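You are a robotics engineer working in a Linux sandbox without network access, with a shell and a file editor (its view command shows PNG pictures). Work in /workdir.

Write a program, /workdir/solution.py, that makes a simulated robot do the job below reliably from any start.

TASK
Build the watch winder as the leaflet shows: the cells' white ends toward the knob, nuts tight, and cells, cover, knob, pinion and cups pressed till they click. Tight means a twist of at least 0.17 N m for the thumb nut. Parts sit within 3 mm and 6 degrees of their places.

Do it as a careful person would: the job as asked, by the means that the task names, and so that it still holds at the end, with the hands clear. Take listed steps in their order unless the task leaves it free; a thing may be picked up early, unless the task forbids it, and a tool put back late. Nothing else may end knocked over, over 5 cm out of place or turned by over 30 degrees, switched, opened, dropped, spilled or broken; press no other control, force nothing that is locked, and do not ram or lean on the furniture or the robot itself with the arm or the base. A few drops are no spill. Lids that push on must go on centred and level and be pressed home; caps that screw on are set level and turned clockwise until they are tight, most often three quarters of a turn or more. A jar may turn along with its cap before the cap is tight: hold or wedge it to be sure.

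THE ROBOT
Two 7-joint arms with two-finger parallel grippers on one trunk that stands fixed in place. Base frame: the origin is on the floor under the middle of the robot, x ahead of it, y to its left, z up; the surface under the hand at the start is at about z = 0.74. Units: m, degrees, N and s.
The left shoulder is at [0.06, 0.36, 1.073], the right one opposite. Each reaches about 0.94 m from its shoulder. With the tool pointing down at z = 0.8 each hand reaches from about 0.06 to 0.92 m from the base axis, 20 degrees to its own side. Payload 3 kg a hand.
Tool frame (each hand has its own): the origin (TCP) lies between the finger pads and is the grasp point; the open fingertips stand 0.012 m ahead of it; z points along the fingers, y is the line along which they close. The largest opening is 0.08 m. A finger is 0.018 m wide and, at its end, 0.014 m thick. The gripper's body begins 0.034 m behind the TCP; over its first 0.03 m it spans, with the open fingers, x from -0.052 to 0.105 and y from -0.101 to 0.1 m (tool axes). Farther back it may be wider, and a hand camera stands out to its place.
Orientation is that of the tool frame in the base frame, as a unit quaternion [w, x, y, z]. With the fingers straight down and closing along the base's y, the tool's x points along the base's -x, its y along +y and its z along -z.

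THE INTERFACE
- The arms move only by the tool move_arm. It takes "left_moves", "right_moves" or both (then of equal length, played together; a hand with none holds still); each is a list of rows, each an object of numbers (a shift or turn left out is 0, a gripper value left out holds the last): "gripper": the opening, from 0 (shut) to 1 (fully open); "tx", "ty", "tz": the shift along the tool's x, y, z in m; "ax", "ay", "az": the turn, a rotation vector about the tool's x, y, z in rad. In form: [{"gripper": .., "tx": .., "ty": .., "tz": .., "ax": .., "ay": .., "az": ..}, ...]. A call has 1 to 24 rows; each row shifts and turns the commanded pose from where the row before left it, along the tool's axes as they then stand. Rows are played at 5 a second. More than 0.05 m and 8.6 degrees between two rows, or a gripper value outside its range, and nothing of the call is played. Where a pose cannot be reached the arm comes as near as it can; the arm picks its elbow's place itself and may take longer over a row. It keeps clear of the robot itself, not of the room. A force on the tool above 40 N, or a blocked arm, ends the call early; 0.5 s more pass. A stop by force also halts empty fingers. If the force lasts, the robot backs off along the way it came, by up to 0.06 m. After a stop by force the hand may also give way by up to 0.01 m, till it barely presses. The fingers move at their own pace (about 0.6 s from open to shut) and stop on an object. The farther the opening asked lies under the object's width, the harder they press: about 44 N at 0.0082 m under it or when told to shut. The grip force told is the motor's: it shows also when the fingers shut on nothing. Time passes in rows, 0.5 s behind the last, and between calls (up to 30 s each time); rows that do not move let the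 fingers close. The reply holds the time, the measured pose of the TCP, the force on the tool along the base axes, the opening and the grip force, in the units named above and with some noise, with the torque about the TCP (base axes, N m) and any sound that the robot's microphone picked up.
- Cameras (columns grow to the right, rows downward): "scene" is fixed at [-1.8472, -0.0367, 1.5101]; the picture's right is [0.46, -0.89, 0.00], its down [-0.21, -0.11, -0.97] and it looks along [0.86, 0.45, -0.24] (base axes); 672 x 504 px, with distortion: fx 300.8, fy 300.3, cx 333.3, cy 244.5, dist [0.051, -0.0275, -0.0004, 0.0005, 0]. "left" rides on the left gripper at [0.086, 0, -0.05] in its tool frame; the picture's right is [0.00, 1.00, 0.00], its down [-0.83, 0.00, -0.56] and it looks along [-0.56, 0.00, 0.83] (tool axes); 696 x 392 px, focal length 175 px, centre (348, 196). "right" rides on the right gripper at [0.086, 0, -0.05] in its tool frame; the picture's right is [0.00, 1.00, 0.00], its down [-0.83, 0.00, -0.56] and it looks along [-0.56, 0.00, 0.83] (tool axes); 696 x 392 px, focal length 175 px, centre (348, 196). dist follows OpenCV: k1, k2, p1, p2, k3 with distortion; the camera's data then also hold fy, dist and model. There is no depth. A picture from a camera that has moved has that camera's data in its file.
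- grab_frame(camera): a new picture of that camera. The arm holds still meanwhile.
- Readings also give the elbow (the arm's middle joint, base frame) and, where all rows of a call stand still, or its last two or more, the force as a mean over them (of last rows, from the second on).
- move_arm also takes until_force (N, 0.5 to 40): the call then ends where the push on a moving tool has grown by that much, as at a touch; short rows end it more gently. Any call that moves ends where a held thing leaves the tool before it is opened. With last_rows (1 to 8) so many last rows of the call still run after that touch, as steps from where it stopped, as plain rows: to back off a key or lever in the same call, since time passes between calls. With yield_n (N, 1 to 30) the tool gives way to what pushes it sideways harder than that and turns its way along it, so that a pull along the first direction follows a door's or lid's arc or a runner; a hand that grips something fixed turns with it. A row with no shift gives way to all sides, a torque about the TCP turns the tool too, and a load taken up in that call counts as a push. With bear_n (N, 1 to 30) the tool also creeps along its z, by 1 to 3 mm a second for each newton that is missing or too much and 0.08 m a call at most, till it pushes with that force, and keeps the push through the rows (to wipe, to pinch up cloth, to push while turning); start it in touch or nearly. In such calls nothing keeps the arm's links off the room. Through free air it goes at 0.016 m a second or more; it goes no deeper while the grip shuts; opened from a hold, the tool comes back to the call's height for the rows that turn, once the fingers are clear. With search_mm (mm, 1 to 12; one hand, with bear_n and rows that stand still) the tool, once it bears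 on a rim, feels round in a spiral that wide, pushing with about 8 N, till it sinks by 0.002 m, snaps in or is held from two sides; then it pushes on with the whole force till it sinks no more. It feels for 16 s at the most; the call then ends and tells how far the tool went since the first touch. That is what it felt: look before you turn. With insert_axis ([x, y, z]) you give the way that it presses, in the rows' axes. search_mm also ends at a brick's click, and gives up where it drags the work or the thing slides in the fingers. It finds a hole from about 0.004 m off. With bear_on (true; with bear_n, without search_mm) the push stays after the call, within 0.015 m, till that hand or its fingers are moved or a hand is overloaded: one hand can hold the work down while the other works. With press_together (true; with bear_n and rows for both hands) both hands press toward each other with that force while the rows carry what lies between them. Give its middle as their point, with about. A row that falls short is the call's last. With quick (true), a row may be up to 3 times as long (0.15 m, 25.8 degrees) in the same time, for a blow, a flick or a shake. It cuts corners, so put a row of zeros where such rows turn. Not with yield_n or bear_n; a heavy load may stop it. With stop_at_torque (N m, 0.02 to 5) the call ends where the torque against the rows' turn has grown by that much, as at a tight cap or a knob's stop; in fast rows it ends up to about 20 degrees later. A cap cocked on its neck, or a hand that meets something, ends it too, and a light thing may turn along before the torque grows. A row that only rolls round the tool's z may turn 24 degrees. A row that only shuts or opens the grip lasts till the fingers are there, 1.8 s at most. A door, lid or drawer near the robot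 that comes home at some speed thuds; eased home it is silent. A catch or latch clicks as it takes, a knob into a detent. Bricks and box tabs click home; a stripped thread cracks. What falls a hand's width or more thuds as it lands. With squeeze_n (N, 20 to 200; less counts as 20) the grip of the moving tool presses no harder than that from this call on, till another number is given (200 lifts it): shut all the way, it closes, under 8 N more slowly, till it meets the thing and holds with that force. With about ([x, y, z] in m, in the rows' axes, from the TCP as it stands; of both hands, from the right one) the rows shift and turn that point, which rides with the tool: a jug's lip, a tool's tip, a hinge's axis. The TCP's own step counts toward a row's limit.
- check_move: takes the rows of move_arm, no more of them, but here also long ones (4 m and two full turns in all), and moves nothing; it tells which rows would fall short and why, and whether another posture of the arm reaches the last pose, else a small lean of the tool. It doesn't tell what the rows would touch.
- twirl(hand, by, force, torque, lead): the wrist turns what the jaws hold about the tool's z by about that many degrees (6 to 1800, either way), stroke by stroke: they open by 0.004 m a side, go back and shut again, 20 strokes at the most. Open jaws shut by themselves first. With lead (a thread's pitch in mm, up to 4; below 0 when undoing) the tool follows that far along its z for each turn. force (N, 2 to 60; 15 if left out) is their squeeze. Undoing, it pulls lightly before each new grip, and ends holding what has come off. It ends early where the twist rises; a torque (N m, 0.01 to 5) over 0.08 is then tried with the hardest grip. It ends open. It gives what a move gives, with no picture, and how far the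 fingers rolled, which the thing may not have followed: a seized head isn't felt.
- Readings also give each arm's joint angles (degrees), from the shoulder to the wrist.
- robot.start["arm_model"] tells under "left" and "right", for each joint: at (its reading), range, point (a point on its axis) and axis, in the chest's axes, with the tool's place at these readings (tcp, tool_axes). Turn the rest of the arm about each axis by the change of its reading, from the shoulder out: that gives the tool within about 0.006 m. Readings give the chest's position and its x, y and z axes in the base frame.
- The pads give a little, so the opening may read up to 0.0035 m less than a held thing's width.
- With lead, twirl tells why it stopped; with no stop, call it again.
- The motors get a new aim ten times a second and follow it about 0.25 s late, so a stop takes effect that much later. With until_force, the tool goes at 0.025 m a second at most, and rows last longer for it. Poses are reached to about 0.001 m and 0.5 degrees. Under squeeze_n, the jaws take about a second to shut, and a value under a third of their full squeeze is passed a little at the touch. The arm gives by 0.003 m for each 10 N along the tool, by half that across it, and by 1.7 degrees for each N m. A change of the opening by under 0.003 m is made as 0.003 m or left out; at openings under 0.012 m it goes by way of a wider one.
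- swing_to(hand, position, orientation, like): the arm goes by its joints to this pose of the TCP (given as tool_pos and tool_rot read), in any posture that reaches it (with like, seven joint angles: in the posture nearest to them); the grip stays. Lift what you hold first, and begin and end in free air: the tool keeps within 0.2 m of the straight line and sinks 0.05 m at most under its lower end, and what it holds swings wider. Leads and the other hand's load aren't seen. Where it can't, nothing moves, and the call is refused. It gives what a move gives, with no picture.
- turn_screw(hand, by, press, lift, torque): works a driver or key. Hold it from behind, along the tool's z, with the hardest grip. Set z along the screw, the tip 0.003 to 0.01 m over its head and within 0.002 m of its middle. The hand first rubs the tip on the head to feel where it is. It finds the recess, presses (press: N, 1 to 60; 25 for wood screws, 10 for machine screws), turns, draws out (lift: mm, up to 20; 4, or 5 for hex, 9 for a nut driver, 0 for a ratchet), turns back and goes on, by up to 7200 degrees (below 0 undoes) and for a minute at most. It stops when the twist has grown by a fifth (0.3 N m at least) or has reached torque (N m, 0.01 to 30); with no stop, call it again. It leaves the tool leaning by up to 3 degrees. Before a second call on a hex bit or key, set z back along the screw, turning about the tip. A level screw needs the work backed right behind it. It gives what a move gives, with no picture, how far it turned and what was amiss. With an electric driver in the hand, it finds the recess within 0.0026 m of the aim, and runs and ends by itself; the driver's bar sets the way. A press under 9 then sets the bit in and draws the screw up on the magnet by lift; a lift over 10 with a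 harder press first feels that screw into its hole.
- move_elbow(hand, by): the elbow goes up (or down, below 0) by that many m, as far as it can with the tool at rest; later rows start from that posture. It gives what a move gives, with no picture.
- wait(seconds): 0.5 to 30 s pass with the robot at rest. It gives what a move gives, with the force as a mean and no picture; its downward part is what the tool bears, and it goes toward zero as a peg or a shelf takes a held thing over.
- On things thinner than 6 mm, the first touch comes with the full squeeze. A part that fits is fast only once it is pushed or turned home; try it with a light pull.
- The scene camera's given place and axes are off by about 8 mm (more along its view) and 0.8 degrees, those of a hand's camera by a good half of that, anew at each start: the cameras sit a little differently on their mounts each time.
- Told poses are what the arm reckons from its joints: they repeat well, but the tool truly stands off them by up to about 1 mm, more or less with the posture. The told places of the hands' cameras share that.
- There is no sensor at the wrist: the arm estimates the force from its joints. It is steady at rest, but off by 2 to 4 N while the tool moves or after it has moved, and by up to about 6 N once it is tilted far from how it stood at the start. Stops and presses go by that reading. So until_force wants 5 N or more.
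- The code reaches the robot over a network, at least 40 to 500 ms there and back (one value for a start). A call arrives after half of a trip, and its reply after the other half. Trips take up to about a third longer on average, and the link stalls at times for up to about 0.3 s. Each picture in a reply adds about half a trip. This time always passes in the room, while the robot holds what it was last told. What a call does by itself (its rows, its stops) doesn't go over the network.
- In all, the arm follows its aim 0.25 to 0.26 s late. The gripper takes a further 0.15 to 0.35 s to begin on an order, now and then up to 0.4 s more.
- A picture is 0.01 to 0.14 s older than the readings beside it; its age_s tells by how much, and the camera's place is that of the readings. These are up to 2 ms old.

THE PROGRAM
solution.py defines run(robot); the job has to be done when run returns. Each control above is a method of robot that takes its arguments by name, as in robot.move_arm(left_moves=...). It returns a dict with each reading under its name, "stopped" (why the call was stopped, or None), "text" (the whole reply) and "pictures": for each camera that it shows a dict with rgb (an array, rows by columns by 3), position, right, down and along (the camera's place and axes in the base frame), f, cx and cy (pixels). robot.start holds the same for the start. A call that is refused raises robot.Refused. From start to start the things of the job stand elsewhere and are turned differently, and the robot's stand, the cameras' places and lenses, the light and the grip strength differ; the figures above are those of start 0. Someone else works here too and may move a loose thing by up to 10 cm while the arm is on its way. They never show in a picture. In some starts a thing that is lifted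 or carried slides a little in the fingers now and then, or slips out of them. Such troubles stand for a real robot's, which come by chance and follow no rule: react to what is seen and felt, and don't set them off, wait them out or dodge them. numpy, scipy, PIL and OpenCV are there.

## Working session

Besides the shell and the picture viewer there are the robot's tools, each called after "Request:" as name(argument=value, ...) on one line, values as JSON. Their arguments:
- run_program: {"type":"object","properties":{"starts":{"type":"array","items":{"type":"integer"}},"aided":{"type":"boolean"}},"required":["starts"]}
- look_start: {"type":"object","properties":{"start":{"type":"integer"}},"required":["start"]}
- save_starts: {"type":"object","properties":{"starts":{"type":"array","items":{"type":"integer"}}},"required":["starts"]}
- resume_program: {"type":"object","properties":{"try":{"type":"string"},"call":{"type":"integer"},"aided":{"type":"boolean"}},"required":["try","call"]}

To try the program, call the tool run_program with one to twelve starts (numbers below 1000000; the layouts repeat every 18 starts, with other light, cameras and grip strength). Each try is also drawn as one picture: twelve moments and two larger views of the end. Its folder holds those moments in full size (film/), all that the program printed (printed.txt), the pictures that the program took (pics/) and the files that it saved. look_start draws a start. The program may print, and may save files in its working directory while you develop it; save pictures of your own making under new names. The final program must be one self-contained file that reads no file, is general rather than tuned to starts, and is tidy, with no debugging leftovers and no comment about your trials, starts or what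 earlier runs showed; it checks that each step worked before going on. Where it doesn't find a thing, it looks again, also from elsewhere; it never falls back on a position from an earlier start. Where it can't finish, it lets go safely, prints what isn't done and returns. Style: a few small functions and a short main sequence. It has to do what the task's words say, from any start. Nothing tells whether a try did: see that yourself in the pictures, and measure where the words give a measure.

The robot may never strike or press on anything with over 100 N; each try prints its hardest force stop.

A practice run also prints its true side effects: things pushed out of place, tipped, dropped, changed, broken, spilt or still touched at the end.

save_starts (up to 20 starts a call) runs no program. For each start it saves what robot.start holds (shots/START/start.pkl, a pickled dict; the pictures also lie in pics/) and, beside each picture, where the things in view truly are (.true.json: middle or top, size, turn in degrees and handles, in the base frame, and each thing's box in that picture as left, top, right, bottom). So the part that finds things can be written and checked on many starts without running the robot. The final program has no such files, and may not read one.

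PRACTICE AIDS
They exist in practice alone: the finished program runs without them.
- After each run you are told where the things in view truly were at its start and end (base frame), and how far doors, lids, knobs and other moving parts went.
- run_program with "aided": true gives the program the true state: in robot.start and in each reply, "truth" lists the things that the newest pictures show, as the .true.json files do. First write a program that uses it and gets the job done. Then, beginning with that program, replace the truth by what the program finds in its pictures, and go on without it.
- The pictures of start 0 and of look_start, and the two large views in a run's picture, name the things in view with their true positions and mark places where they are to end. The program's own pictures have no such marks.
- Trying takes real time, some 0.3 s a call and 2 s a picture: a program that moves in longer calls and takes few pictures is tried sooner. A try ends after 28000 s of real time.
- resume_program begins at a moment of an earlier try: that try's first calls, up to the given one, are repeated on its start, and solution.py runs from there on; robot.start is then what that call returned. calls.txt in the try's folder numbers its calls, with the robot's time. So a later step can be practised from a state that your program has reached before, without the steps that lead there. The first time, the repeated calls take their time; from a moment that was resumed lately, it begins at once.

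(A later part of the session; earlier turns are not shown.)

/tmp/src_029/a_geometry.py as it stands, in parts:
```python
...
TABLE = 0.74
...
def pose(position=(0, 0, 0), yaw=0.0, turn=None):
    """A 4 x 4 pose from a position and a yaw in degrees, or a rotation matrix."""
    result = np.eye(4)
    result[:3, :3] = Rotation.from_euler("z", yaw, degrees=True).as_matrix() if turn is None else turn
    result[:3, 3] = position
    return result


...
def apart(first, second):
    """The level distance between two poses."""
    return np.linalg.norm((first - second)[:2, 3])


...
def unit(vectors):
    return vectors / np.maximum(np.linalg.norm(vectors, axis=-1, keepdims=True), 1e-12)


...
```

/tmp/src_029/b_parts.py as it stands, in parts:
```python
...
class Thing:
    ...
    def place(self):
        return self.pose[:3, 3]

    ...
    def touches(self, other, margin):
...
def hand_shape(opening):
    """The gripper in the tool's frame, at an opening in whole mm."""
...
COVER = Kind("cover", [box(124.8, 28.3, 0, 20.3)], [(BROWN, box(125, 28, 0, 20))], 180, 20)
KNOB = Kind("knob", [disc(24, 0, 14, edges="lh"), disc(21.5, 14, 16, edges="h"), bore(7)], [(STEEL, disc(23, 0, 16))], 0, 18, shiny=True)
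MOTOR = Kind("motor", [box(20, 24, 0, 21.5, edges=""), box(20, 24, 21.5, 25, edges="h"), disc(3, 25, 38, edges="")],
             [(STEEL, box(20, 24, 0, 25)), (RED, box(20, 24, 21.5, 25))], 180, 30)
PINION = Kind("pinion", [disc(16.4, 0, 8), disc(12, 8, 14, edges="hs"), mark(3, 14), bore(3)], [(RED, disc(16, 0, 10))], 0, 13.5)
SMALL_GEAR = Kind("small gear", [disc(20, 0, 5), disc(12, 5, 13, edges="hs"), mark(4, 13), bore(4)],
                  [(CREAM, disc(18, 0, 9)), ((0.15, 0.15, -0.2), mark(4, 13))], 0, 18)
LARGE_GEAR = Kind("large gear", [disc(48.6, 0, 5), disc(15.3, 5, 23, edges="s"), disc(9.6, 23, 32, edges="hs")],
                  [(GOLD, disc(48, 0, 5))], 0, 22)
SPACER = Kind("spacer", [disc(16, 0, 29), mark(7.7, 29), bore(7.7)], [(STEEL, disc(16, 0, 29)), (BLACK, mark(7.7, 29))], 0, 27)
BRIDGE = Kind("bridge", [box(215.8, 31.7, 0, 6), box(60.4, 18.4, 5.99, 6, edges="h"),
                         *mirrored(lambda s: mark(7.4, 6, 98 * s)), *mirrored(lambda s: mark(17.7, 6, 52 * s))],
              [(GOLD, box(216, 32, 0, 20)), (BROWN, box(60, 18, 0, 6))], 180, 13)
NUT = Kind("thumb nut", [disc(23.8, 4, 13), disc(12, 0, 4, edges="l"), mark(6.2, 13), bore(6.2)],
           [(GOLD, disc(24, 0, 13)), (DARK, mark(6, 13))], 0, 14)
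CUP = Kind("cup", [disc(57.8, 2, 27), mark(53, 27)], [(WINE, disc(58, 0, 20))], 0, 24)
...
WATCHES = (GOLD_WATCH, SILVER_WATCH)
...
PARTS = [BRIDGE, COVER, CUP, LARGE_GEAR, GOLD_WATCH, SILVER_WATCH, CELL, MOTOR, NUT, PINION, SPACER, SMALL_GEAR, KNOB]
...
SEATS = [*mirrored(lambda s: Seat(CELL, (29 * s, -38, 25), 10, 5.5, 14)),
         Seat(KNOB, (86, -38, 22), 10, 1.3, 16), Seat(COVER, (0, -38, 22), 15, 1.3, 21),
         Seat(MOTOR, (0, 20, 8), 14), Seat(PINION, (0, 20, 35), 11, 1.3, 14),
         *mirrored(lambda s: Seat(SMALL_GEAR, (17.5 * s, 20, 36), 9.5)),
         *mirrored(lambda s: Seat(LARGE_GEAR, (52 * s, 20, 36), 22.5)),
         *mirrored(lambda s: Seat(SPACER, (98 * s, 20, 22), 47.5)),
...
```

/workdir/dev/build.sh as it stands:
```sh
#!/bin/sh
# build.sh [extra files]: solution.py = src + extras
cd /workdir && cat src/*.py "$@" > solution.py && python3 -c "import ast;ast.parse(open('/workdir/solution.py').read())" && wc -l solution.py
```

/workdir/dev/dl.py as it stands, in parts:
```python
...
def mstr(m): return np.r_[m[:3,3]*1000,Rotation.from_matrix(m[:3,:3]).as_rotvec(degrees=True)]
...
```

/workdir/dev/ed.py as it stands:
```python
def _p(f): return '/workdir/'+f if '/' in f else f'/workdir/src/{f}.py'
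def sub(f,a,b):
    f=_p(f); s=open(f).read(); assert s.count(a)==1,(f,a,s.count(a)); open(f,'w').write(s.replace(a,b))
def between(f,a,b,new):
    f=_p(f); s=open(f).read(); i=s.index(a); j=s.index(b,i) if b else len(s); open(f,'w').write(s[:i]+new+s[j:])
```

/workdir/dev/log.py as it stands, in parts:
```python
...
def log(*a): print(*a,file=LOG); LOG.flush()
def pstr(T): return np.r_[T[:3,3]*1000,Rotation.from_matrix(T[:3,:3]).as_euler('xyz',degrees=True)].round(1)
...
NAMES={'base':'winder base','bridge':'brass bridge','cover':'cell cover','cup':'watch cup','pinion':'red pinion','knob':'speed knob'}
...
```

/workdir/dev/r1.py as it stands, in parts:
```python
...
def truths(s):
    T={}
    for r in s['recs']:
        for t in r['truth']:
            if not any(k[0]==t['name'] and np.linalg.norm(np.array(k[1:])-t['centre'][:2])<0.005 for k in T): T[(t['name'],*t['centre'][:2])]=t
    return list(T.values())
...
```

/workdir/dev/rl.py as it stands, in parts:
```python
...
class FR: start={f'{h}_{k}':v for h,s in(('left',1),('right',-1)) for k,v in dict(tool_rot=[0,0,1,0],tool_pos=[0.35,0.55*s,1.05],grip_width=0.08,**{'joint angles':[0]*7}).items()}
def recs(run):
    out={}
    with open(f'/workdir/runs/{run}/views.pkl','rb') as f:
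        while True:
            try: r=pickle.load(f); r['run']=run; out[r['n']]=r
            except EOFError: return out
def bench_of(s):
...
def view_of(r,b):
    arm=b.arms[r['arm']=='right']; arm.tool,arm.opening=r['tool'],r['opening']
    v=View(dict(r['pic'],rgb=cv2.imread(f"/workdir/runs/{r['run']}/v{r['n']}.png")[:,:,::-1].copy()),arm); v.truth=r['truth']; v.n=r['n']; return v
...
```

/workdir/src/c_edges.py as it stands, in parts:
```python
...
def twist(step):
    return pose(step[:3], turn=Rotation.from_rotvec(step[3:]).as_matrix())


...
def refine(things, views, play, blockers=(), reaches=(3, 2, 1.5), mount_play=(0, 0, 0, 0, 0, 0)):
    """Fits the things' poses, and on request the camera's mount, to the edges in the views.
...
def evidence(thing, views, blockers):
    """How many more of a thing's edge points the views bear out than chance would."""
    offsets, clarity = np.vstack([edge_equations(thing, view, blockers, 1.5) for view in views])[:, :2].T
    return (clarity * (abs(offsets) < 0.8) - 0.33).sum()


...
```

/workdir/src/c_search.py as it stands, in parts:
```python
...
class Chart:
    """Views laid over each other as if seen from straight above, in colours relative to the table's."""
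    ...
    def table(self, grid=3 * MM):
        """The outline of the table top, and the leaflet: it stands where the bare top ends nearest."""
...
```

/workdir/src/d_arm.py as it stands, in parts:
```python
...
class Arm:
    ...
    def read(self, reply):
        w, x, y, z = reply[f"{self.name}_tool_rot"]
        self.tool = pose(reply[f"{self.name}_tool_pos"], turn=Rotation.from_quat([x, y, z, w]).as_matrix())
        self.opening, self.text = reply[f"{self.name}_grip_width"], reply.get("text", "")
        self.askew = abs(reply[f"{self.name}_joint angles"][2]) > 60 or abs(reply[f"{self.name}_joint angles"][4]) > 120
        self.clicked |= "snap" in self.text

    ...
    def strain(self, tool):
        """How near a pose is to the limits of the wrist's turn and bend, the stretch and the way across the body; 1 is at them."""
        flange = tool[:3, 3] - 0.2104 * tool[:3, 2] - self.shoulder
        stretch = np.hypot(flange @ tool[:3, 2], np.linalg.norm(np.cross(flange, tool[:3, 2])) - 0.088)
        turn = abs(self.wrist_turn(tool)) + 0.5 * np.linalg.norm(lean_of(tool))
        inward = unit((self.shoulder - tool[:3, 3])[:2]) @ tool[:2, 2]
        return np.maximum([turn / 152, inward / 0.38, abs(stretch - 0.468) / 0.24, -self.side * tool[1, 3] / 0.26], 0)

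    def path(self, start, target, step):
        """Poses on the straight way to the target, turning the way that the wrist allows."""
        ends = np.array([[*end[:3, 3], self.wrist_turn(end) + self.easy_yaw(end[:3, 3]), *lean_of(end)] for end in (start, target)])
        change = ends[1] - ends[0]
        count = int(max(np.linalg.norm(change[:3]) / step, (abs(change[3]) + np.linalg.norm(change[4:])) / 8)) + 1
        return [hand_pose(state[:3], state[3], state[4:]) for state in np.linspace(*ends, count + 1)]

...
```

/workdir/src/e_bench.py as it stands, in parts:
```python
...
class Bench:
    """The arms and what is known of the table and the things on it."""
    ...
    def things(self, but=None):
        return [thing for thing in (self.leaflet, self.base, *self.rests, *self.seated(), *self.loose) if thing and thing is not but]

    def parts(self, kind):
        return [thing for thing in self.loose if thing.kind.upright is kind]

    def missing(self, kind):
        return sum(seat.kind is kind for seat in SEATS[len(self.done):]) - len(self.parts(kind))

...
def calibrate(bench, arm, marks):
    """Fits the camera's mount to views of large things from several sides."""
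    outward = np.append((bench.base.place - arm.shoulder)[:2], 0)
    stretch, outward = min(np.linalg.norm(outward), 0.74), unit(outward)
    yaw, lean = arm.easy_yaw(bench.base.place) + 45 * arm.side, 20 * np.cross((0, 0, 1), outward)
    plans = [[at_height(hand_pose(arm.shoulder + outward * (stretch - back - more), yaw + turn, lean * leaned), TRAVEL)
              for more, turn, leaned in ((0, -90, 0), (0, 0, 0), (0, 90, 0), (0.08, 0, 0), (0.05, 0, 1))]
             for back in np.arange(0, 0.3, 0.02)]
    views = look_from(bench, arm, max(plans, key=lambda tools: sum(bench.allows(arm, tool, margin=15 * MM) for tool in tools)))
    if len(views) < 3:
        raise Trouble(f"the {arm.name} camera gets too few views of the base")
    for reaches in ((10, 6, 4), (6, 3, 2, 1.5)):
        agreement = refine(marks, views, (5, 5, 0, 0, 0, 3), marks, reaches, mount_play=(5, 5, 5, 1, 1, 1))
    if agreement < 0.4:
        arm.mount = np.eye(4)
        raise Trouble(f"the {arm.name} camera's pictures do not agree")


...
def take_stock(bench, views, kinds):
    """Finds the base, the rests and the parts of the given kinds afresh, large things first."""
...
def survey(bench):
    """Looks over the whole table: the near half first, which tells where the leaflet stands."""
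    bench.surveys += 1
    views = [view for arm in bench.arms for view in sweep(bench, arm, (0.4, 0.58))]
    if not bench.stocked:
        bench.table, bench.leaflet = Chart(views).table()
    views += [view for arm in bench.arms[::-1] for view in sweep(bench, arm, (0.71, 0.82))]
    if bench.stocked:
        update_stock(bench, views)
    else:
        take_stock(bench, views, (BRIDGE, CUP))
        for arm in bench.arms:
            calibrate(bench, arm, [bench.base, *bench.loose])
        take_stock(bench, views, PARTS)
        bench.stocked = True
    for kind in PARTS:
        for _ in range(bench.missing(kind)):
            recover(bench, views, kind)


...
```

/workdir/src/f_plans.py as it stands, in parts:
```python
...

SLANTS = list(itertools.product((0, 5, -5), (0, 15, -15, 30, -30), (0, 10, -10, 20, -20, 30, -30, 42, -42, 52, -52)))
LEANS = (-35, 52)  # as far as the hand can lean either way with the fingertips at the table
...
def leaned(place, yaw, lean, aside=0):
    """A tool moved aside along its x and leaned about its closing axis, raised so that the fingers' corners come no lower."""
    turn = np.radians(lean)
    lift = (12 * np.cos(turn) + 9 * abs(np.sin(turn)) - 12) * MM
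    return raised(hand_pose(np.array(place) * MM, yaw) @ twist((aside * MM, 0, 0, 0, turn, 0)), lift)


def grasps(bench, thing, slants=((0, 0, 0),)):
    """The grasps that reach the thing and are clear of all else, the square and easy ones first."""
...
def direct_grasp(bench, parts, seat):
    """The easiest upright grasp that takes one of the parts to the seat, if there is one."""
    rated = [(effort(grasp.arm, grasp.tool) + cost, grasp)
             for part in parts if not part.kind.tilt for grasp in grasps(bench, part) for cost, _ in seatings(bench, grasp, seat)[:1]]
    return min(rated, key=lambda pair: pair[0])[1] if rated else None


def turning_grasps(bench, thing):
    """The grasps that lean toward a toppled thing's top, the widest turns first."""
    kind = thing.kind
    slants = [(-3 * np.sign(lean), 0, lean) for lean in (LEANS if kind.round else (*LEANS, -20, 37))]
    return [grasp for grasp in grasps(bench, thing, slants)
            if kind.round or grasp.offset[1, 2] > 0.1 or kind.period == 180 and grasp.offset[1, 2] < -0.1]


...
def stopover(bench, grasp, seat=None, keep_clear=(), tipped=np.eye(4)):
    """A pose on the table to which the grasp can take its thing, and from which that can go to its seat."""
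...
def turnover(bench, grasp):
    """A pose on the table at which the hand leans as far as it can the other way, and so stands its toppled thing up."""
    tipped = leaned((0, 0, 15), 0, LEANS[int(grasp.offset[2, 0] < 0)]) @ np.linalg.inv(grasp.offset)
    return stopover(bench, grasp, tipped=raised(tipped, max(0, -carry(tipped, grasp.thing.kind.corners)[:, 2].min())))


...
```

```bash
cd /workdir/dev; cat > r4.py <<'EOF'
from r1 import *
import dl
from multiprocessing import Pool
RUNS=[os.path.basename(d) for p in sys.argv[1:] for d in sorted(glob.glob(f'/workdir/runs/{p}_*'))]
def f(run):
    R=recs(run); txt=open(f'/workdir/runs/{run}/log.txt').read(); head=txt.split(' mount right')[0]
    s1,cal=re.split(r'\n stock',head)[:2]
    b=Bench(FR()); V=[view_of(R[int(n)],b) for n in re.findall(r'#(\d+) look',s1)]; C=[view_of(R[int(n)],b) for n in re.findall(r'#(\d+) look',cal)]
    t0=time.time(); b.table,b.leaflet=Chart(V[:8]).table()
    dl.look_from=lambda bench,arm,tools:[v for v in C if v.arm is arm]
    take_stock(b,V,(BRIDGE,CUP))
    for a in b.arms: calibrate(b,a,[b.base,*b.loose])
    take_stock(b,V,PARTS)
    old=[R[n] for n in sorted(R) if n>C[-1].n][0]['state']['mounts']
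    dm=np.array([mstr(np.linalg.inv(m)@a.mount) for m,a in zip(old,b.arms)])
    T=truths(dict(recs=[R[v.n] for v in V])); bad=[]; nt=0
    for t in [b.base,*b.rests,*b.loose]:
        c=[np.linalg.norm(t.place[:2]-x['centre'][:2]) for x in T if x['name']==NAMES.get(t.kind.name,t.kind.name)]
        if not c: nt+=1
        elif min(c)>0.004: bad.append((t.kind.name,round(min(c)*1000)))
    return f"{run} miss {[k.name for k in PARTS if b.missing(k)]} bad {bad} notruth {nt} rests {len(b.rests)} dmount {abs(dm[:,:3]).max():.2f} {abs(dm[:,3:]).max():.2f} {time.time()-t0:.0f}s"
if __name__=='__main__':
    with Pool(2) as P:
        for l in P.imap(f,RUNS): print(l)
EOF
time python3 r4.py 025 028 029
```

```text
025_start0 miss [] bad [('cup', 237)] notruth 1 rests 2 dmount 0.06 0.02 22s
025_start10 miss [] bad [('thumb nut', 247)] notruth 5 rests 2 dmount 0.21 0.05 21s
025_start11 miss [] bad [] notruth 0 rests 2 dmount 0.28 0.05 24s
025_start12 miss [] bad [('cup', 124), ('thumb nut', 204)] notruth 1 rests 2 dmount 0.47 0.12 25s
025_start13 miss [] bad [('cup', 266)] notruth 2 rests 2 dmount 0.34 0.09 27s
025_start14 miss [] bad [('cell', 4), ('thumb nut', 232)] notruth 5 rests 2 dmount 2.51 0.10 26s
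025_start3 miss [] bad [('cup', 405), ('thumb nut', 134)] notruth 1 rests 2 dmount 0.04 0.01 26s
025_start4 miss [] bad [('thumb nut', 147)] notruth 5 rests 2 dmount 0.17 0.05 26s
025_start6 miss [] bad [('thumb nut', 347)] notruth 5 rests 2 dmount 0.21 0.05 26s
025_start7 miss [] bad [] notruth 3 rests 2 dmount 0.06 0.03 26s
025_start8 miss [] bad [('cup', 104)] notruth 2 rests 2 dmount 0.08 0.02 27s
025_start9 miss [] bad [] notruth 3 rests 2 dmount 0.02 0.01 25s
028_start0 miss [] bad [('cup', 237)] notruth 1 rests 2 dmount 0.04 0.01 28s
028_start10 miss [] bad [('thumb nut', 247)] notruth 5 rests 2 dmount 0.09 0.02 28s
028_start11 miss [] bad [] notruth 0 rests 2 dmount 0.28 0.05 19s
028_start12 miss [] bad [('cup', 124), ('thumb nut', 204)] notruth 1 rests 2 dmount 0.37 0.09 21s
028_start14 miss [] bad [('thumb nut', 231)] notruth 5 rests 2 dmount 2.39 0.13 21s
028_start15 miss [] bad [('thumb nut', 68)] notruth 5 rests 2 dmount 0.25 0.11 23s
028_start16 miss [] bad [] notruth 1 rests 2 dmount 0.10 0.03 26s
028_start2 miss [] bad [] notruth 1 rests 2 dmount 0.47 0.11 26s
028_start7 miss [] bad [] notruth 3 rests 2 dmount 0.10 0.03 27s
028_start8 miss [] bad [('cup', 105)] notruth 2 rests 2 dmount 0.22 0.06 26s
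029_start0 miss [] bad [('cup', 237)] notruth 1 rests 2 dmount 0.05 0.01 26s
029_start1 miss [] bad [('cup', 117), ('thumb nut', 262)] notruth 3 rests 2 dmount 0.22 0.05 25s
029_start12 miss [] bad [('cup', 124), ('thumb nut', 204)] notruth 1 rests 2 dmount 0.29 0.08 29s
029_start15 miss [] bad [('thumb nut', 69)] notruth 5 rests 2 dmount 0.28 0.06 29s
029_start16 miss [] bad [] notruth 1 rests 2 dmount 0.03 0.01 25s
029_start17 miss [] bad [('cup', 274)] notruth 3 rests 2 dmount 0.52 0.12 28s
029_start3 miss [] bad [('cup', 405), ('thumb nut', 134)] notruth 1 rests 2 dmount 0.01 0.00 27s
029_start4 miss [] bad [('thumb nut', 147)] notruth 5 rests 2 dmount 0.15 0.06 30s
029_start5 miss [] bad [('cup', 251)] notruth 2 rests 2 dmount 0.72 0.17 29s
029_start6 miss [] bad [('thumb nut', 347)] notruth 5 rests 2 dmount 0.21 0.05 28s
029_start7 miss [] bad [] notruth 3 rests 2 dmount 0.19 0.05 30s
029_start9 miss [] bad [] notruth 3 rests 2 dmount 0.04 0.01 27s
real	7m28.184s
user	14m35.079s
sys	0m5.042s
```

```bash
cd /workdir/dev; grep -h ' mount' ../runs/02[58]_start14/log.txt; grep -h -m12 -E 'there|SEATED' ../runs/025_start14/log.txt | cut -c1-170; cat > r5.py <<'EOF'
from r1 import *
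import dl
run=sys.argv[1]
R=recs(run); txt=open(f'/workdir/runs/{run}/log.txt').read(); head=txt.split(' mount right')[0]
s1,cal=re.split(r'\n stock',head)[:2]
for kinds in ((BRIDGE,CUP),(BRIDGE,COVER,CUP),(BRIDGE,CUP,LARGE_GEAR,*WATCHES)):
    b=Bench(FR()); V=[view_of(R[int(n)],b) for n in re.findall(r'#(\d+) look',s1)]; C=[view_of(R[int(n)],b) for n in re.findall(r'#(\d+) look',cal)]
    b.table,b.leaflet=Chart(V[:8]).table()
    dl.look_from=lambda bench,arm,tools:[v for v in C if v.arm is arm]
    take_stock(b,V,kinds); print([(t.kind.name,(t.place[:2]*1000).round()) for t in (b.base,*b.loose)])
    for rep in range(2):
      for a in b.arms:
        calibrate(b,a,[b.base,*b.loose]); W=[v for v in C if v.arm is a]; print(' ',a.name,len(W),mstr(a.mount),[round(evidence(t,W,[b.base,*b.loose])) for t in (b.base,*b.loose)])
EOF
python3 r5.py 025_start14
```

```text
 mount left [-5.8 -5.9 -6.5  0.2 -0.3  0.3]
 mount right [ -0.2  -2.4 -12.2   0.3  -0.2   0.2]
 mount left [-5.9 -6.1 -6.3  0.1 -0.3  0.2]
 mount right [ -0.3  -2.6 -11.9   0.3  -0.2   0.1]
  there True [543.8 354.7 740.    0.    0.   17.5] agree 0.91 true [-1.  -0.4  0. ] h 14 dyaw -0 tilt 0
  SEATED cell click True agree 0.82 [-0.7  0.   0.3  0.2 -1.2 -0.9] true [-0.7 -0.6  0. ] h 15 dyaw -1 tilt 1
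  there True [ 896.6  306.4  740.     0.     0.  -120.3] agree 0.94 true [ 1.7 -2.   0. ] h 14 dyaw -1 tilt 0
  there False [ 813.7  401.7  740.     0.     0.  -150.1] agree 0.99 true [ 1.   0.3 -1. ] h 16 dyaw 0 tilt 82
  there True [ 813.1  401.9  740.     0.     0.  -150.5] agree 0.97 true [ 0.6  0.7 -1. ] h 16 dyaw 1 tilt 82
  SEATED cell click True agree 0.82 [-0.4 -0.2  1.3 -0.2 -0.2 -0.6] true [ 0.8 -1.4 -1. ] h 16 dyaw 1 tilt 82
  there True [ 646.2 -288.3  740.     0.     0.     0. ] agree 0.81 no truth
  SEATED knob click True agree 0.88 [ 0.   0.6  0.2 -0.7  1.  -0. ] no truth
  there True [706.8 374.9 740.    0.    0.  158.5] agree 0.97 true [0.4 1.1 0. ] h 21 dyaw -0 tilt 0
  SEATED cover click True agree 0.88 [-0.1  0.4  0.5 -0.3  0.3  0.1] true [-0.4  1.2  0. ] h 21 dyaw -0 tilt 0
  there True [607.2 375.  740.    0.    0.  109.6] agree 0.74 true [-0.9  0.5  0. ] h 38 dyaw 0 tilt 0
  there True [600.3 380.4 740.    0.    0.  149.8] agree 0.74 true [-0.4  1.3  0. ] h 38 dyaw 0 tilt 0
[('base', array([721.,  12.])), ('bridge', array([588.,  52.])), ('cup', array([ 664., -446.])), ('cup', array([ 939., -320.]))]
  left 5 [-3.34 -5.07 -6.2   0.24 -0.42  0.21] [550, 738, 295, 134]
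  right 5 [ -0.26  -2.51 -12.2    0.33  -0.2    0.22] [773, 1037, -12, 346]
  left 5 [-5.74 -5.89 -6.48  0.2  -0.34  0.28] [780, 1075, 310, 144]
  right 5 [ -0.22  -2.5  -12.2    0.33  -0.2    0.22] [773, 1037, 85, 351]
[('base', array([721.,  12.])), ('bridge', array([588.,  52.])), ('cover', array([716., 382.])), ('cup', array([ 664., -446.])), ('cup', array([ 939., -320.]))]
  left 5 [-5.85 -5.9  -6.48  0.19 -0.32  0.26] [779, 1075, 285, 307, 142]
  right 5 [ -0.23  -2.41 -12.18   0.35  -0.2    0.22] [775, 1038, 316, -12, 350]
  left 5 [-5.85 -5.9  -6.48  0.19 -0.32  0.26] [780, 1074, 287, 302, 142]
  right 5 [ -0.2   -2.39 -12.19   0.35  -0.21   0.22] [776, 1039, 316, 87, 353]
[('base', array([721.,  12.])), ('bridge', array([588.,  52.])), ('cup', array([ 664., -446.])), ('cup', array([ 939., -320.])), ('large gear', array([839., 187.])), ('large gear', array([890.,  61.])), ('gold watch', array([ 888., -164.])), ('silver watch', array([ 791., -212.]))]
  left 5 [-5.83 -6.04 -6.51  0.16 -0.32  0.27] [779, 1075, 310, 147, 230, 252, 201, 65]
  right 5 [ -0.2   -2.76 -12.23   0.28  -0.21   0.21] [771, 1037, -13, 363, 219, 223, 201, 229]
  left 5 [-5.82 -6.04 -6.51  0.16 -0.32  0.27] [779, 1075, 306, 145, 230, 251, 206, 64]
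  right 5 [ -0.18  -2.75 -12.23   0.28  -0.21   0.22] [772, 1037, 86, 354, 220, 222, 205, 228]
```

```bash
cd /workdir/dev; python3 - <<'EOF'
from ed import *
sub('e_bench','for reaches in ((10, 6, 4), (6, 3, 2, 1.5)):','for reaches in ((16, 12, 8), (10, 6, 4), (8, 5, 3), (5, 3, 2, 1.5)):')
sub('e_bench','take_stock(bench, views, (BRIDGE, CUP))','take_stock(bench, views, (BRIDGE, CUP, LARGE_GEAR))')
EOF
cat > r6.py <<'EOF'
from r1 import *
import dl
from multiprocessing import Pool
RUNS=[os.path.basename(d) for p in sys.argv[1:] for d in sorted(glob.glob(f'/workdir/runs/{p}'))]
def f(run):
    R=recs(run); txt=open(f'/workdir/runs/{run}/log.txt').read(); head=txt.split(' mount right')[0]
    s1,cal=re.split(r'\n stock',head)[:2]; rng=np.random.default_rng(len(txt)); out=[]
    b=Bench(FR()); V=[view_of(R[int(n)],b) for n in re.findall(r'#(\d+) look',s1)]; C=[view_of(R[int(n)],b) for n in re.findall(r'#(\d+) look',cal)]
    old=[np.array(m) for m in [R[n] for n in sorted(R) if n>C[-1].n][0]['state']['mounts']]
    dl.look_from=lambda bench,arm,tools:[v for v in C if v.arm is arm]
    for a,m in zip(b.arms,old): a.mount=m@twist(np.r_[unit(rng.normal(size=3))*0.014,unit(rng.normal(size=3))*np.radians(1.2)])
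    try:
        b.table,b.leaflet=Chart(V[:8]).table(); take_stock(b,V,(BRIDGE,CUP,LARGE_GEAR))
        for a in b.arms: calibrate(b,a,[b.base,*b.loose])
    except Trouble as e: return f'{run} {e}'
    dm=np.array([mstr(np.linalg.inv(m)@a.mount) for m,a in zip(old,b.arms)])
    return f"{run[1:3]}.{run[9:]} {len(b.loose)} old {max(np.linalg.norm(m[:3,3]) for m in old)*1000:.0f} d {abs(dm[:,:3]).max():.1f} {abs(dm[:,3:]).max():.2f};"
if __name__=='__main__':
    with Pool(2) as P:
        for l in P.imap(f,RUNS): print(l,end=' ')
EOF
time python3 r6.py '025_*' '029_*'
```

```text
25.0 4 old 7 d 0.1 0.05; 25.10 5 old 10 d 0.5 0.12; 25.11 5 old 11 d 0.5 0.09; 25.12 3 old 10 d 0.7 0.17; 25.13 3 old 5 d 0.6 0.12; 25.14 4 old 12 d 0.3 0.05; 25.3 4 old 5 d 0.3 0.26; 25.4 4 old 5 d 0.4 0.06; 25.6 5 old 8 d 0.4 0.10; 25.7 4 old 9 d 0.1 0.10; 25.8 5 old 7 d 0.1 0.04; 025_start9 the left camera's pictures do not agree 29.0 5 old 8 d 0.1 0.03; 29.1 4 old 8 d 0.3 0.08; 029_start12 the left camera's pictures do not agree 29.15 3 old 7 d 0.3 0.14; 29.16 5 old 5 d 0.1 0.01; 29.17 5 old 12 d 0.3 0.07; 29.3 5 old 5 d 0.5 0.11; 29.4 5 old 5 d 0.1 0.04; 29.5 4 old 9 d 0.8 0.18; 29.6 5 old 9 d 0.3 0.09; 29.7 4 old 9 d 0.2 0.08; 29.9 5 old 8 d 0.2 0.06; 
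real	3m9.242s
user	6m7.847s
sys	0m3.027s
```

```bash
cd /workdir/dev; cat > r7.py <<'EOF'
from r1 import *
import dl
for run in ('025_start9','029_start12'):
    R=recs(run); txt=open(f'/workdir/runs/{run}/log.txt').read(); head=txt.split(' mount right')[0]
    s1,cal=re.split(r'\n stock',head)[:2]; rng=np.random.default_rng(len(txt)); out=[]
    b=Bench(FR()); V=[view_of(R[int(n)],b) for n in re.findall(r'#(\d+) look',s1)]; C=[view_of(R[int(n)],b) for n in re.findall(r'#(\d+) look',cal)]
    st=[R[n] for n in sorted(R) if n>C[-1].n][0]['state']; old=[np.array(m) for m in st['mounts']]; b0=bench_of(st)
    for a,m in zip(b.arms,old): a.mount=m@twist(np.r_[unit(rng.normal(size=3))*0.014,unit(rng.normal(size=3))*np.radians(1.2)])
    b.table,b.leaflet=Chart(V[:8]).table(); take_stock(b,V,(BRIDGE,CUP,LARGE_GEAR)); marks=[b.base,*b.loose]
    err=lambda:[(t.kind.name[:4],round(min(apart(t.pose,o.pose) for o in b0.things() if o.kind is t.kind)*1000)) for t in marks]
    a=b.arms[0]; W=[v for v in C if v.arm is a]; print(run,len(W),err(),mstr(np.linalg.inv(old[0])@a.mount))
    for reaches in ((16, 12, 8), (10, 6, 4), (8, 5, 3), (5, 3, 2, 1.5))*2:
        g=refine(marks,W,(5,5,0,0,0,3),marks,reaches,mount_play=(5,5,5,1,1,1)); print('  %.2f'%g,err(),mstr(np.linalg.inv(old[0])@a.mount))
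EOF
python3 r7.py
```

```text
025_start9 5 [('base', 18), ('cup', 16), ('cup', 10), ('larg', 9), ('larg', 10)] [-7.85 -7.15  9.13  1.06 -0.34  0.45]
  0.21 [('base', 17), ('cup', 40), ('cup', 45), ('larg', 15), ('larg', 12)] [-19.15  -4.99  -1.16   0.1    0.3    0.95]
  0.31 [('base', 18), ('cup', 49), ('cup', 62), ('larg', 17), ('larg', 16)] [-17.06  -5.38  -2.37  -0.3   -0.28   0.37]
  0.33 [('base', 18), ('cup', 50), ('cup', 62), ('larg', 17), ('larg', 16)] [-16.71  -4.79  -2.31  -0.18  -0.35   0.26]
  0.36 [('base', 18), ('cup', 51), ('cup', 59), ('larg', 16), ('larg', 15)] [-17.37  -4.53  -2.31  -0.13  -0.2    0.31]
  0.21 [('base', 20), ('cup', 56), ('cup', 73), ('larg', 21), ('larg', 19)] [-12.23   2.76  -1.7    1.52  -1.67  -0.61]
  0.27 [('base', 21), ('cup', 56), ('cup', 80), ('larg', 21), ('larg', 18)] [-16.17   1.95  -1.88   1.34  -0.99  -0.44]
  0.30 [('base', 22), ('cup', 56), ('cup', 84), ('larg', 21), ('larg', 19)] [-17.81   0.67  -2.08   1.04  -0.77  -0.39]
  0.35 [('base', 24), ('cup', 54), ('cup', 85), ('larg', 21), ('larg', 20)] [-21.1   -1.69  -2.63   0.61  -0.44  -0.11]
029_start12 5 [('base', 18), ('brid', 17), ('cup', 18), ('cup', 18), ('larg', 18), ('larg', 18)] [-7.    9.18 -7.92 -0.66 -0.97 -0.25]
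  0.22 [('base', 2), ('brid', 20), ('cup', 8), ('cup', 17), ('larg', 18), ('larg', 16)] [ 6.92  9.07 -2.07  1.55 -1.71 -1.26]
  0.30 [('base', 1), ('brid', 18), ('cup', 8), ('cup', 24), ('larg', 18), ('larg', 16)] [ 6.46  7.3  -1.14  1.44 -1.51 -0.86]
  0.32 [('base', 1), ('brid', 17), ('cup', 8), ('cup', 26), ('larg', 18), ('larg', 14)] [ 5.58  7.38 -1.14  1.51 -1.29 -0.86]
  0.34 [('base', 1), ('brid', 16), ('cup', 7), ('cup', 28), ('larg', 18), ('larg', 13)] [ 4.7   5.97 -0.98  1.27 -1.09 -0.7 ]
  0.36 [('base', 0), ('brid', 15), ('cup', 3), ('cup', 35), ('larg', 10), ('larg', 3)] [-0.41  1.76 -0.57  0.31  0.2  -0.5 ]
  0.44 [('base', 0), ('brid', 16), ('cup', 2), ('cup', 39), ('larg', 3), ('larg', 2)] [-0.57  0.08 -0.11 -0.02  0.18 -0.24]
  0.46 [('base', 0), ('brid', 16), ('cup', 2), ('cup', 39), ('larg', 5), ('larg', 3)] [-0.55 -0.31 -0.   -0.09  0.15 -0.1 ]
  0.49 [('base', 0), ('brid', 17), ('cup', 2), ('cup', 40), ('larg', 6), ('larg', 3)] [-0.25 -0.49  0.1  -0.11  0.05  0.04]
```

```bash
cd /workdir/dev; cat > t1.py <<'EOF'
from rl import *
R=recs('029_start3'); b=bench_of(R[60]['state']); b.arms[0].grasp=b.arms[1].grasp=None
for seat in SEATS[::3]:
    t0=time.time(); g=direct_grasp(b,b.parts(seat.kind),seat); print(seat.kind.name,g and g.arm.name,'%.1f'%(time.time()-t0),end='; ')
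print()
for kind in (KNOB,MOTOR,PINION,SMALL_GEAR,SPACER,LARGE_GEAR,CUP,NUT):
    for k in kind.postures[1:]:
        t=Thing(k,pose((0.6,0.3,TABLE),40)); b.loose.append(t); t0=time.time()
        G=turning_grasps(b,t); p=G and turnover(b,G[0]); S=list(itertools.islice(grasps(b,t,SLANTS),4))
        print(kind.name,k.tilt,len(G),G and pstr(G[0].offset),p is not None and len(p) and pstr(p),[round(g.width*1000) for g in S],'%.1f'%(time.time()-t0)); b.loose.remove(t)
# spacer against the cell rest
rest=b.rests[0]; t=Thing(SPACER.postures[1],rest.pose@pose((0,0.0225,0),90)); b.loose.append(t); t0=time.time()
print(len(turning_grasps(b,t)),[(pstr(g.offset),g.width) for g in itertools.islice(grasps(b,t,SLANTS),3)],time.time()-t0)
EOF
python3 t1.py
```

```text
Traceback (most recent call last):
  File "/workdir/dev/t1.py", line 2, in <module>
    R=recs('029_start3'); b=bench_of(R[60]['state']); b.arms[0].grasp=b.arms[1].grasp=None
                                     ~^^^^
KeyError: 60
```

```bash
cd /workdir/dev; sed -i 's/R\[60\]/R[57]/' t1.py; python3 t1.py
```

```text
cell None 0.0; cover None 0.0; small gear right 0.5; large gear right 0.5; bridge right 0.0; cup right 0.3; silver watch right 0.0; 
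knob 90 0 [] 0 [24, 16, 16, 24] 0.0
knob 180 13 [  0.78   2.9   17.99 180.    35.    75.  ] [608.91 320.42 753.54  86.89 -14.98 -29.2 ] [24, 24, 24, 24] 0.0
motor 90 0 [] 0 [20, 38, 38, 20] 0.0
motor 90 0 [] 0 [24, 38, 38, 24] 0.0
pinion 103 0 [] 0 [16, 17, 17, 16] 0.0
pinion 180 13 [  0.78   2.9   17.99 180.    35.    75.  ] [608.91 320.42 753.54  86.89 -14.98 -29.2 ] [16, 16, 16, 16] 0.0
pinion 90 0 [] 0 [16, 14, 14, 16] 0.0
small gear 112 0 [] 0 [20, 18, 18, 20] 0.0
small gear 180 13 [  0.78   2.9   17.99 180.    35.    75.  ] [608.91 320.42 753.54  86.89 -14.98 -29.2 ] [20, 20, 20, 20] 0.0
spacer 90 2 [  0.     3.    17.99 180.    35.    90.  ] [608.91 320.42 754.48  87.    -0.   -30.  ] [16, 29, 29, 16] 0.0
large gear 123 0 [] 0 [49, 43, 43, 49] 0.0
cup 90 0 [] 0 [58, 25, 25, 58] 0.0
cup 180 13 [  0.78   2.9   17.99 180.    35.    75.  ] [600.   322.81 768.82  86.89 -14.98   0.8 ] [58, 58, 58, 58] 0.0
thumb nut 90 0 [] 0 [24, 13, 13, 24] 0.0
thumb nut 180 13 [  0.78   2.9   17.99 180.    35.    75.  ] [608.91 320.42 753.54  86.89 -14.98 -29.2 ] [24, 24, 24, 24] 0.1
0 [] 0.648414134979248
```

```bash
cd /workdir/dev; python3 - <<'EOF'
from ed import *
sub('f_plans','product((0, 5, -5), (0, 15','product((0, 6.5, -6.5), (0, 15')
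EOF
cat > t2.py <<'EOF'
from rl import *
R=recs('029_start3'); b=bench_of(R[57]['state']); b.arms[0].grasp=b.arms[1].grasp=None
print(''.join(str(len(turning_grasps(b,Thing(KNOB.postures[1],pose((0.6,0.3,TABLE),y))))) for y in range(0,360,15)))
rest=b.rests[0]
for s in (1,-1):
  t=Thing(SPACER.postures[1],rest.pose@pose((0,0.0222*s,0),90)); b.loose.append(t); t0=time.time()
  G=list(itertools.islice(grasps(b,t,SLANTS),2))
  print(len(turning_grasps(b,t)),[(pstr(g.offset),g.width) for g in G],time.time()-t0, G and stopover(b,G[0],SEATS[10]) is not None); b.loose.remove(t)
EOF
python3 t2.py
```

```text
121000111343222222313441
0 [] 0.5130720138549805 []
0 [] 0.4943380355834961 []
```

```bash
cd /workdir/dev; cat > t3.py <<'EOF'
from rl import *
R=recs('029_start3'); b=bench_of(R[57]['state']); b.arms[0].grasp=b.arms[1].grasp=None
rest=b.rests[0]; print(rest.kind.name,pstr(rest.pose),[(o.kind.name,round(apart(o.pose,rest.pose)*1000)) for o in b.things() if apart(o.pose,rest.pose)<0.15])
t=Thing(SPACER.postures[1],rest.pose@pose((0,0.0222,0),90)); print(t.kind.grip,t.kind.middle)
for aside in (6.5,-6.5):
  for yaw in (0,180):
    tool=t.pose@leaned((0,0,t.kind.grip),yaw,0,aside); h=Thing(hand_shape(39),tool)
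    print(aside,yaw,[a.strain(tool).max().round(2) for a in b.arms],[[o.kind.name for o in b.things() if h.touches(o,m)] for m in (0.003,0.001)])
EOF
python3 t3.py
```

```text
bridge rest [ 374.37 -179.09  740.      0.      0.     93.83] [('bridge rest', 0), ('bridge', 1), ('cell', 101)]
15 [ 0.   -0.    0.01]
6.5 0 [np.float64(0.69), np.float64(0.77)] [['bridge rest', 'bridge'], ['bridge rest', 'bridge']]
6.5 180 [np.float64(0.73), np.float64(0.82)] [['bridge rest', 'bridge'], ['bridge rest', 'bridge']]
-6.5 0 [np.float64(0.7), np.float64(0.82)] [['bridge rest', 'bridge'], ['bridge rest', 'bridge']]
-6.5 180 [np.float64(0.72), np.float64(0.77)] [['bridge rest', 'bridge'], ['bridge rest', 'bridge']]
```

```bash
cd /workdir/dev; cat > t2.py <<'EOF'
from rl import *
R=recs('029_start3'); b=bench_of(R[57]['state']); b.arms[0].grasp=b.arms[1].grasp=None
for rest,d in zip([*b.rests,b.base],(0.0332,0.0222,0.063)):
 for s in (1,-1):
  t=Thing(SPACER.postures[1],rest.pose@pose((0,d*s,0),90)); b.loose.append(t); t0=time.time()
  G=list(itertools.islice(grasps(b,t,SLANTS),2))
  print(rest.kind.name,len(turning_grasps(b,t)),[(pstr(g.offset),g.width) for g in G],round(time.time()-t0,1), G and stopover(b,G[0],SEATS[10]) is not None); b.loose.remove(t)
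EOF
python3 t2.py; cd ..; dev/build.sh dev/log.py
```

```text
bridge rest 0 [(array([  6.5,  -0. ,  15. , 180. ,   0. ,  -0. ]), np.float64(0.029000000000000005)), (array([  6.5,  -0. ,  15. , 180. ,   0. ,  -0. ]), np.float64(0.029000000000000005))] 0.3 True
bridge rest 0 [(array([ -6.5,  -0. ,  15. , 180. ,   0. , 180. ]), np.float64(0.029000000000000005)), (array([ -6.5,  -0. ,  15. , 180. ,   0. , 180. ]), np.float64(0.029000000000000005))] 0.3 True
cell rest 0 [(array([  6.5,  -0. ,  15. , 180. ,   0. ,  -0. ]), np.float64(0.029000000000000005)), (array([  6.5,  -0. ,  15. , 180. ,   0. ,  -0. ]), np.float64(0.029000000000000005))] 0.2 True
cell rest 0 [(array([ -6.5,  -0. ,  15. , 180. ,   0. , 180. ]), np.float64(0.029000000000000005)), (array([ -6.5,  -0. ,  15. , 180. ,   0. , 180. ]), np.float64(0.029000000000000005))] 0.2 True
base 0 [(array([  6.5,  -0. ,  15. , 180. ,   0. ,  -0. ]), np.float64(0.029000000000000005)), (array([  6.5,  -0. ,  15. , 180. ,   0. , 180. ]), np.float64(0.029000000000000005))] 0.5 True
base 0 [(array([ -6.5,  -0. ,  15. , 180. ,   0. , 180. ]), np.float64(0.029000000000000005)), (array([ -6.5,  -0. ,  15. , 180. ,   0. ,  -0. ]), np.float64(0.029000000000000005))] 0.4 True
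1475 solution.py
```

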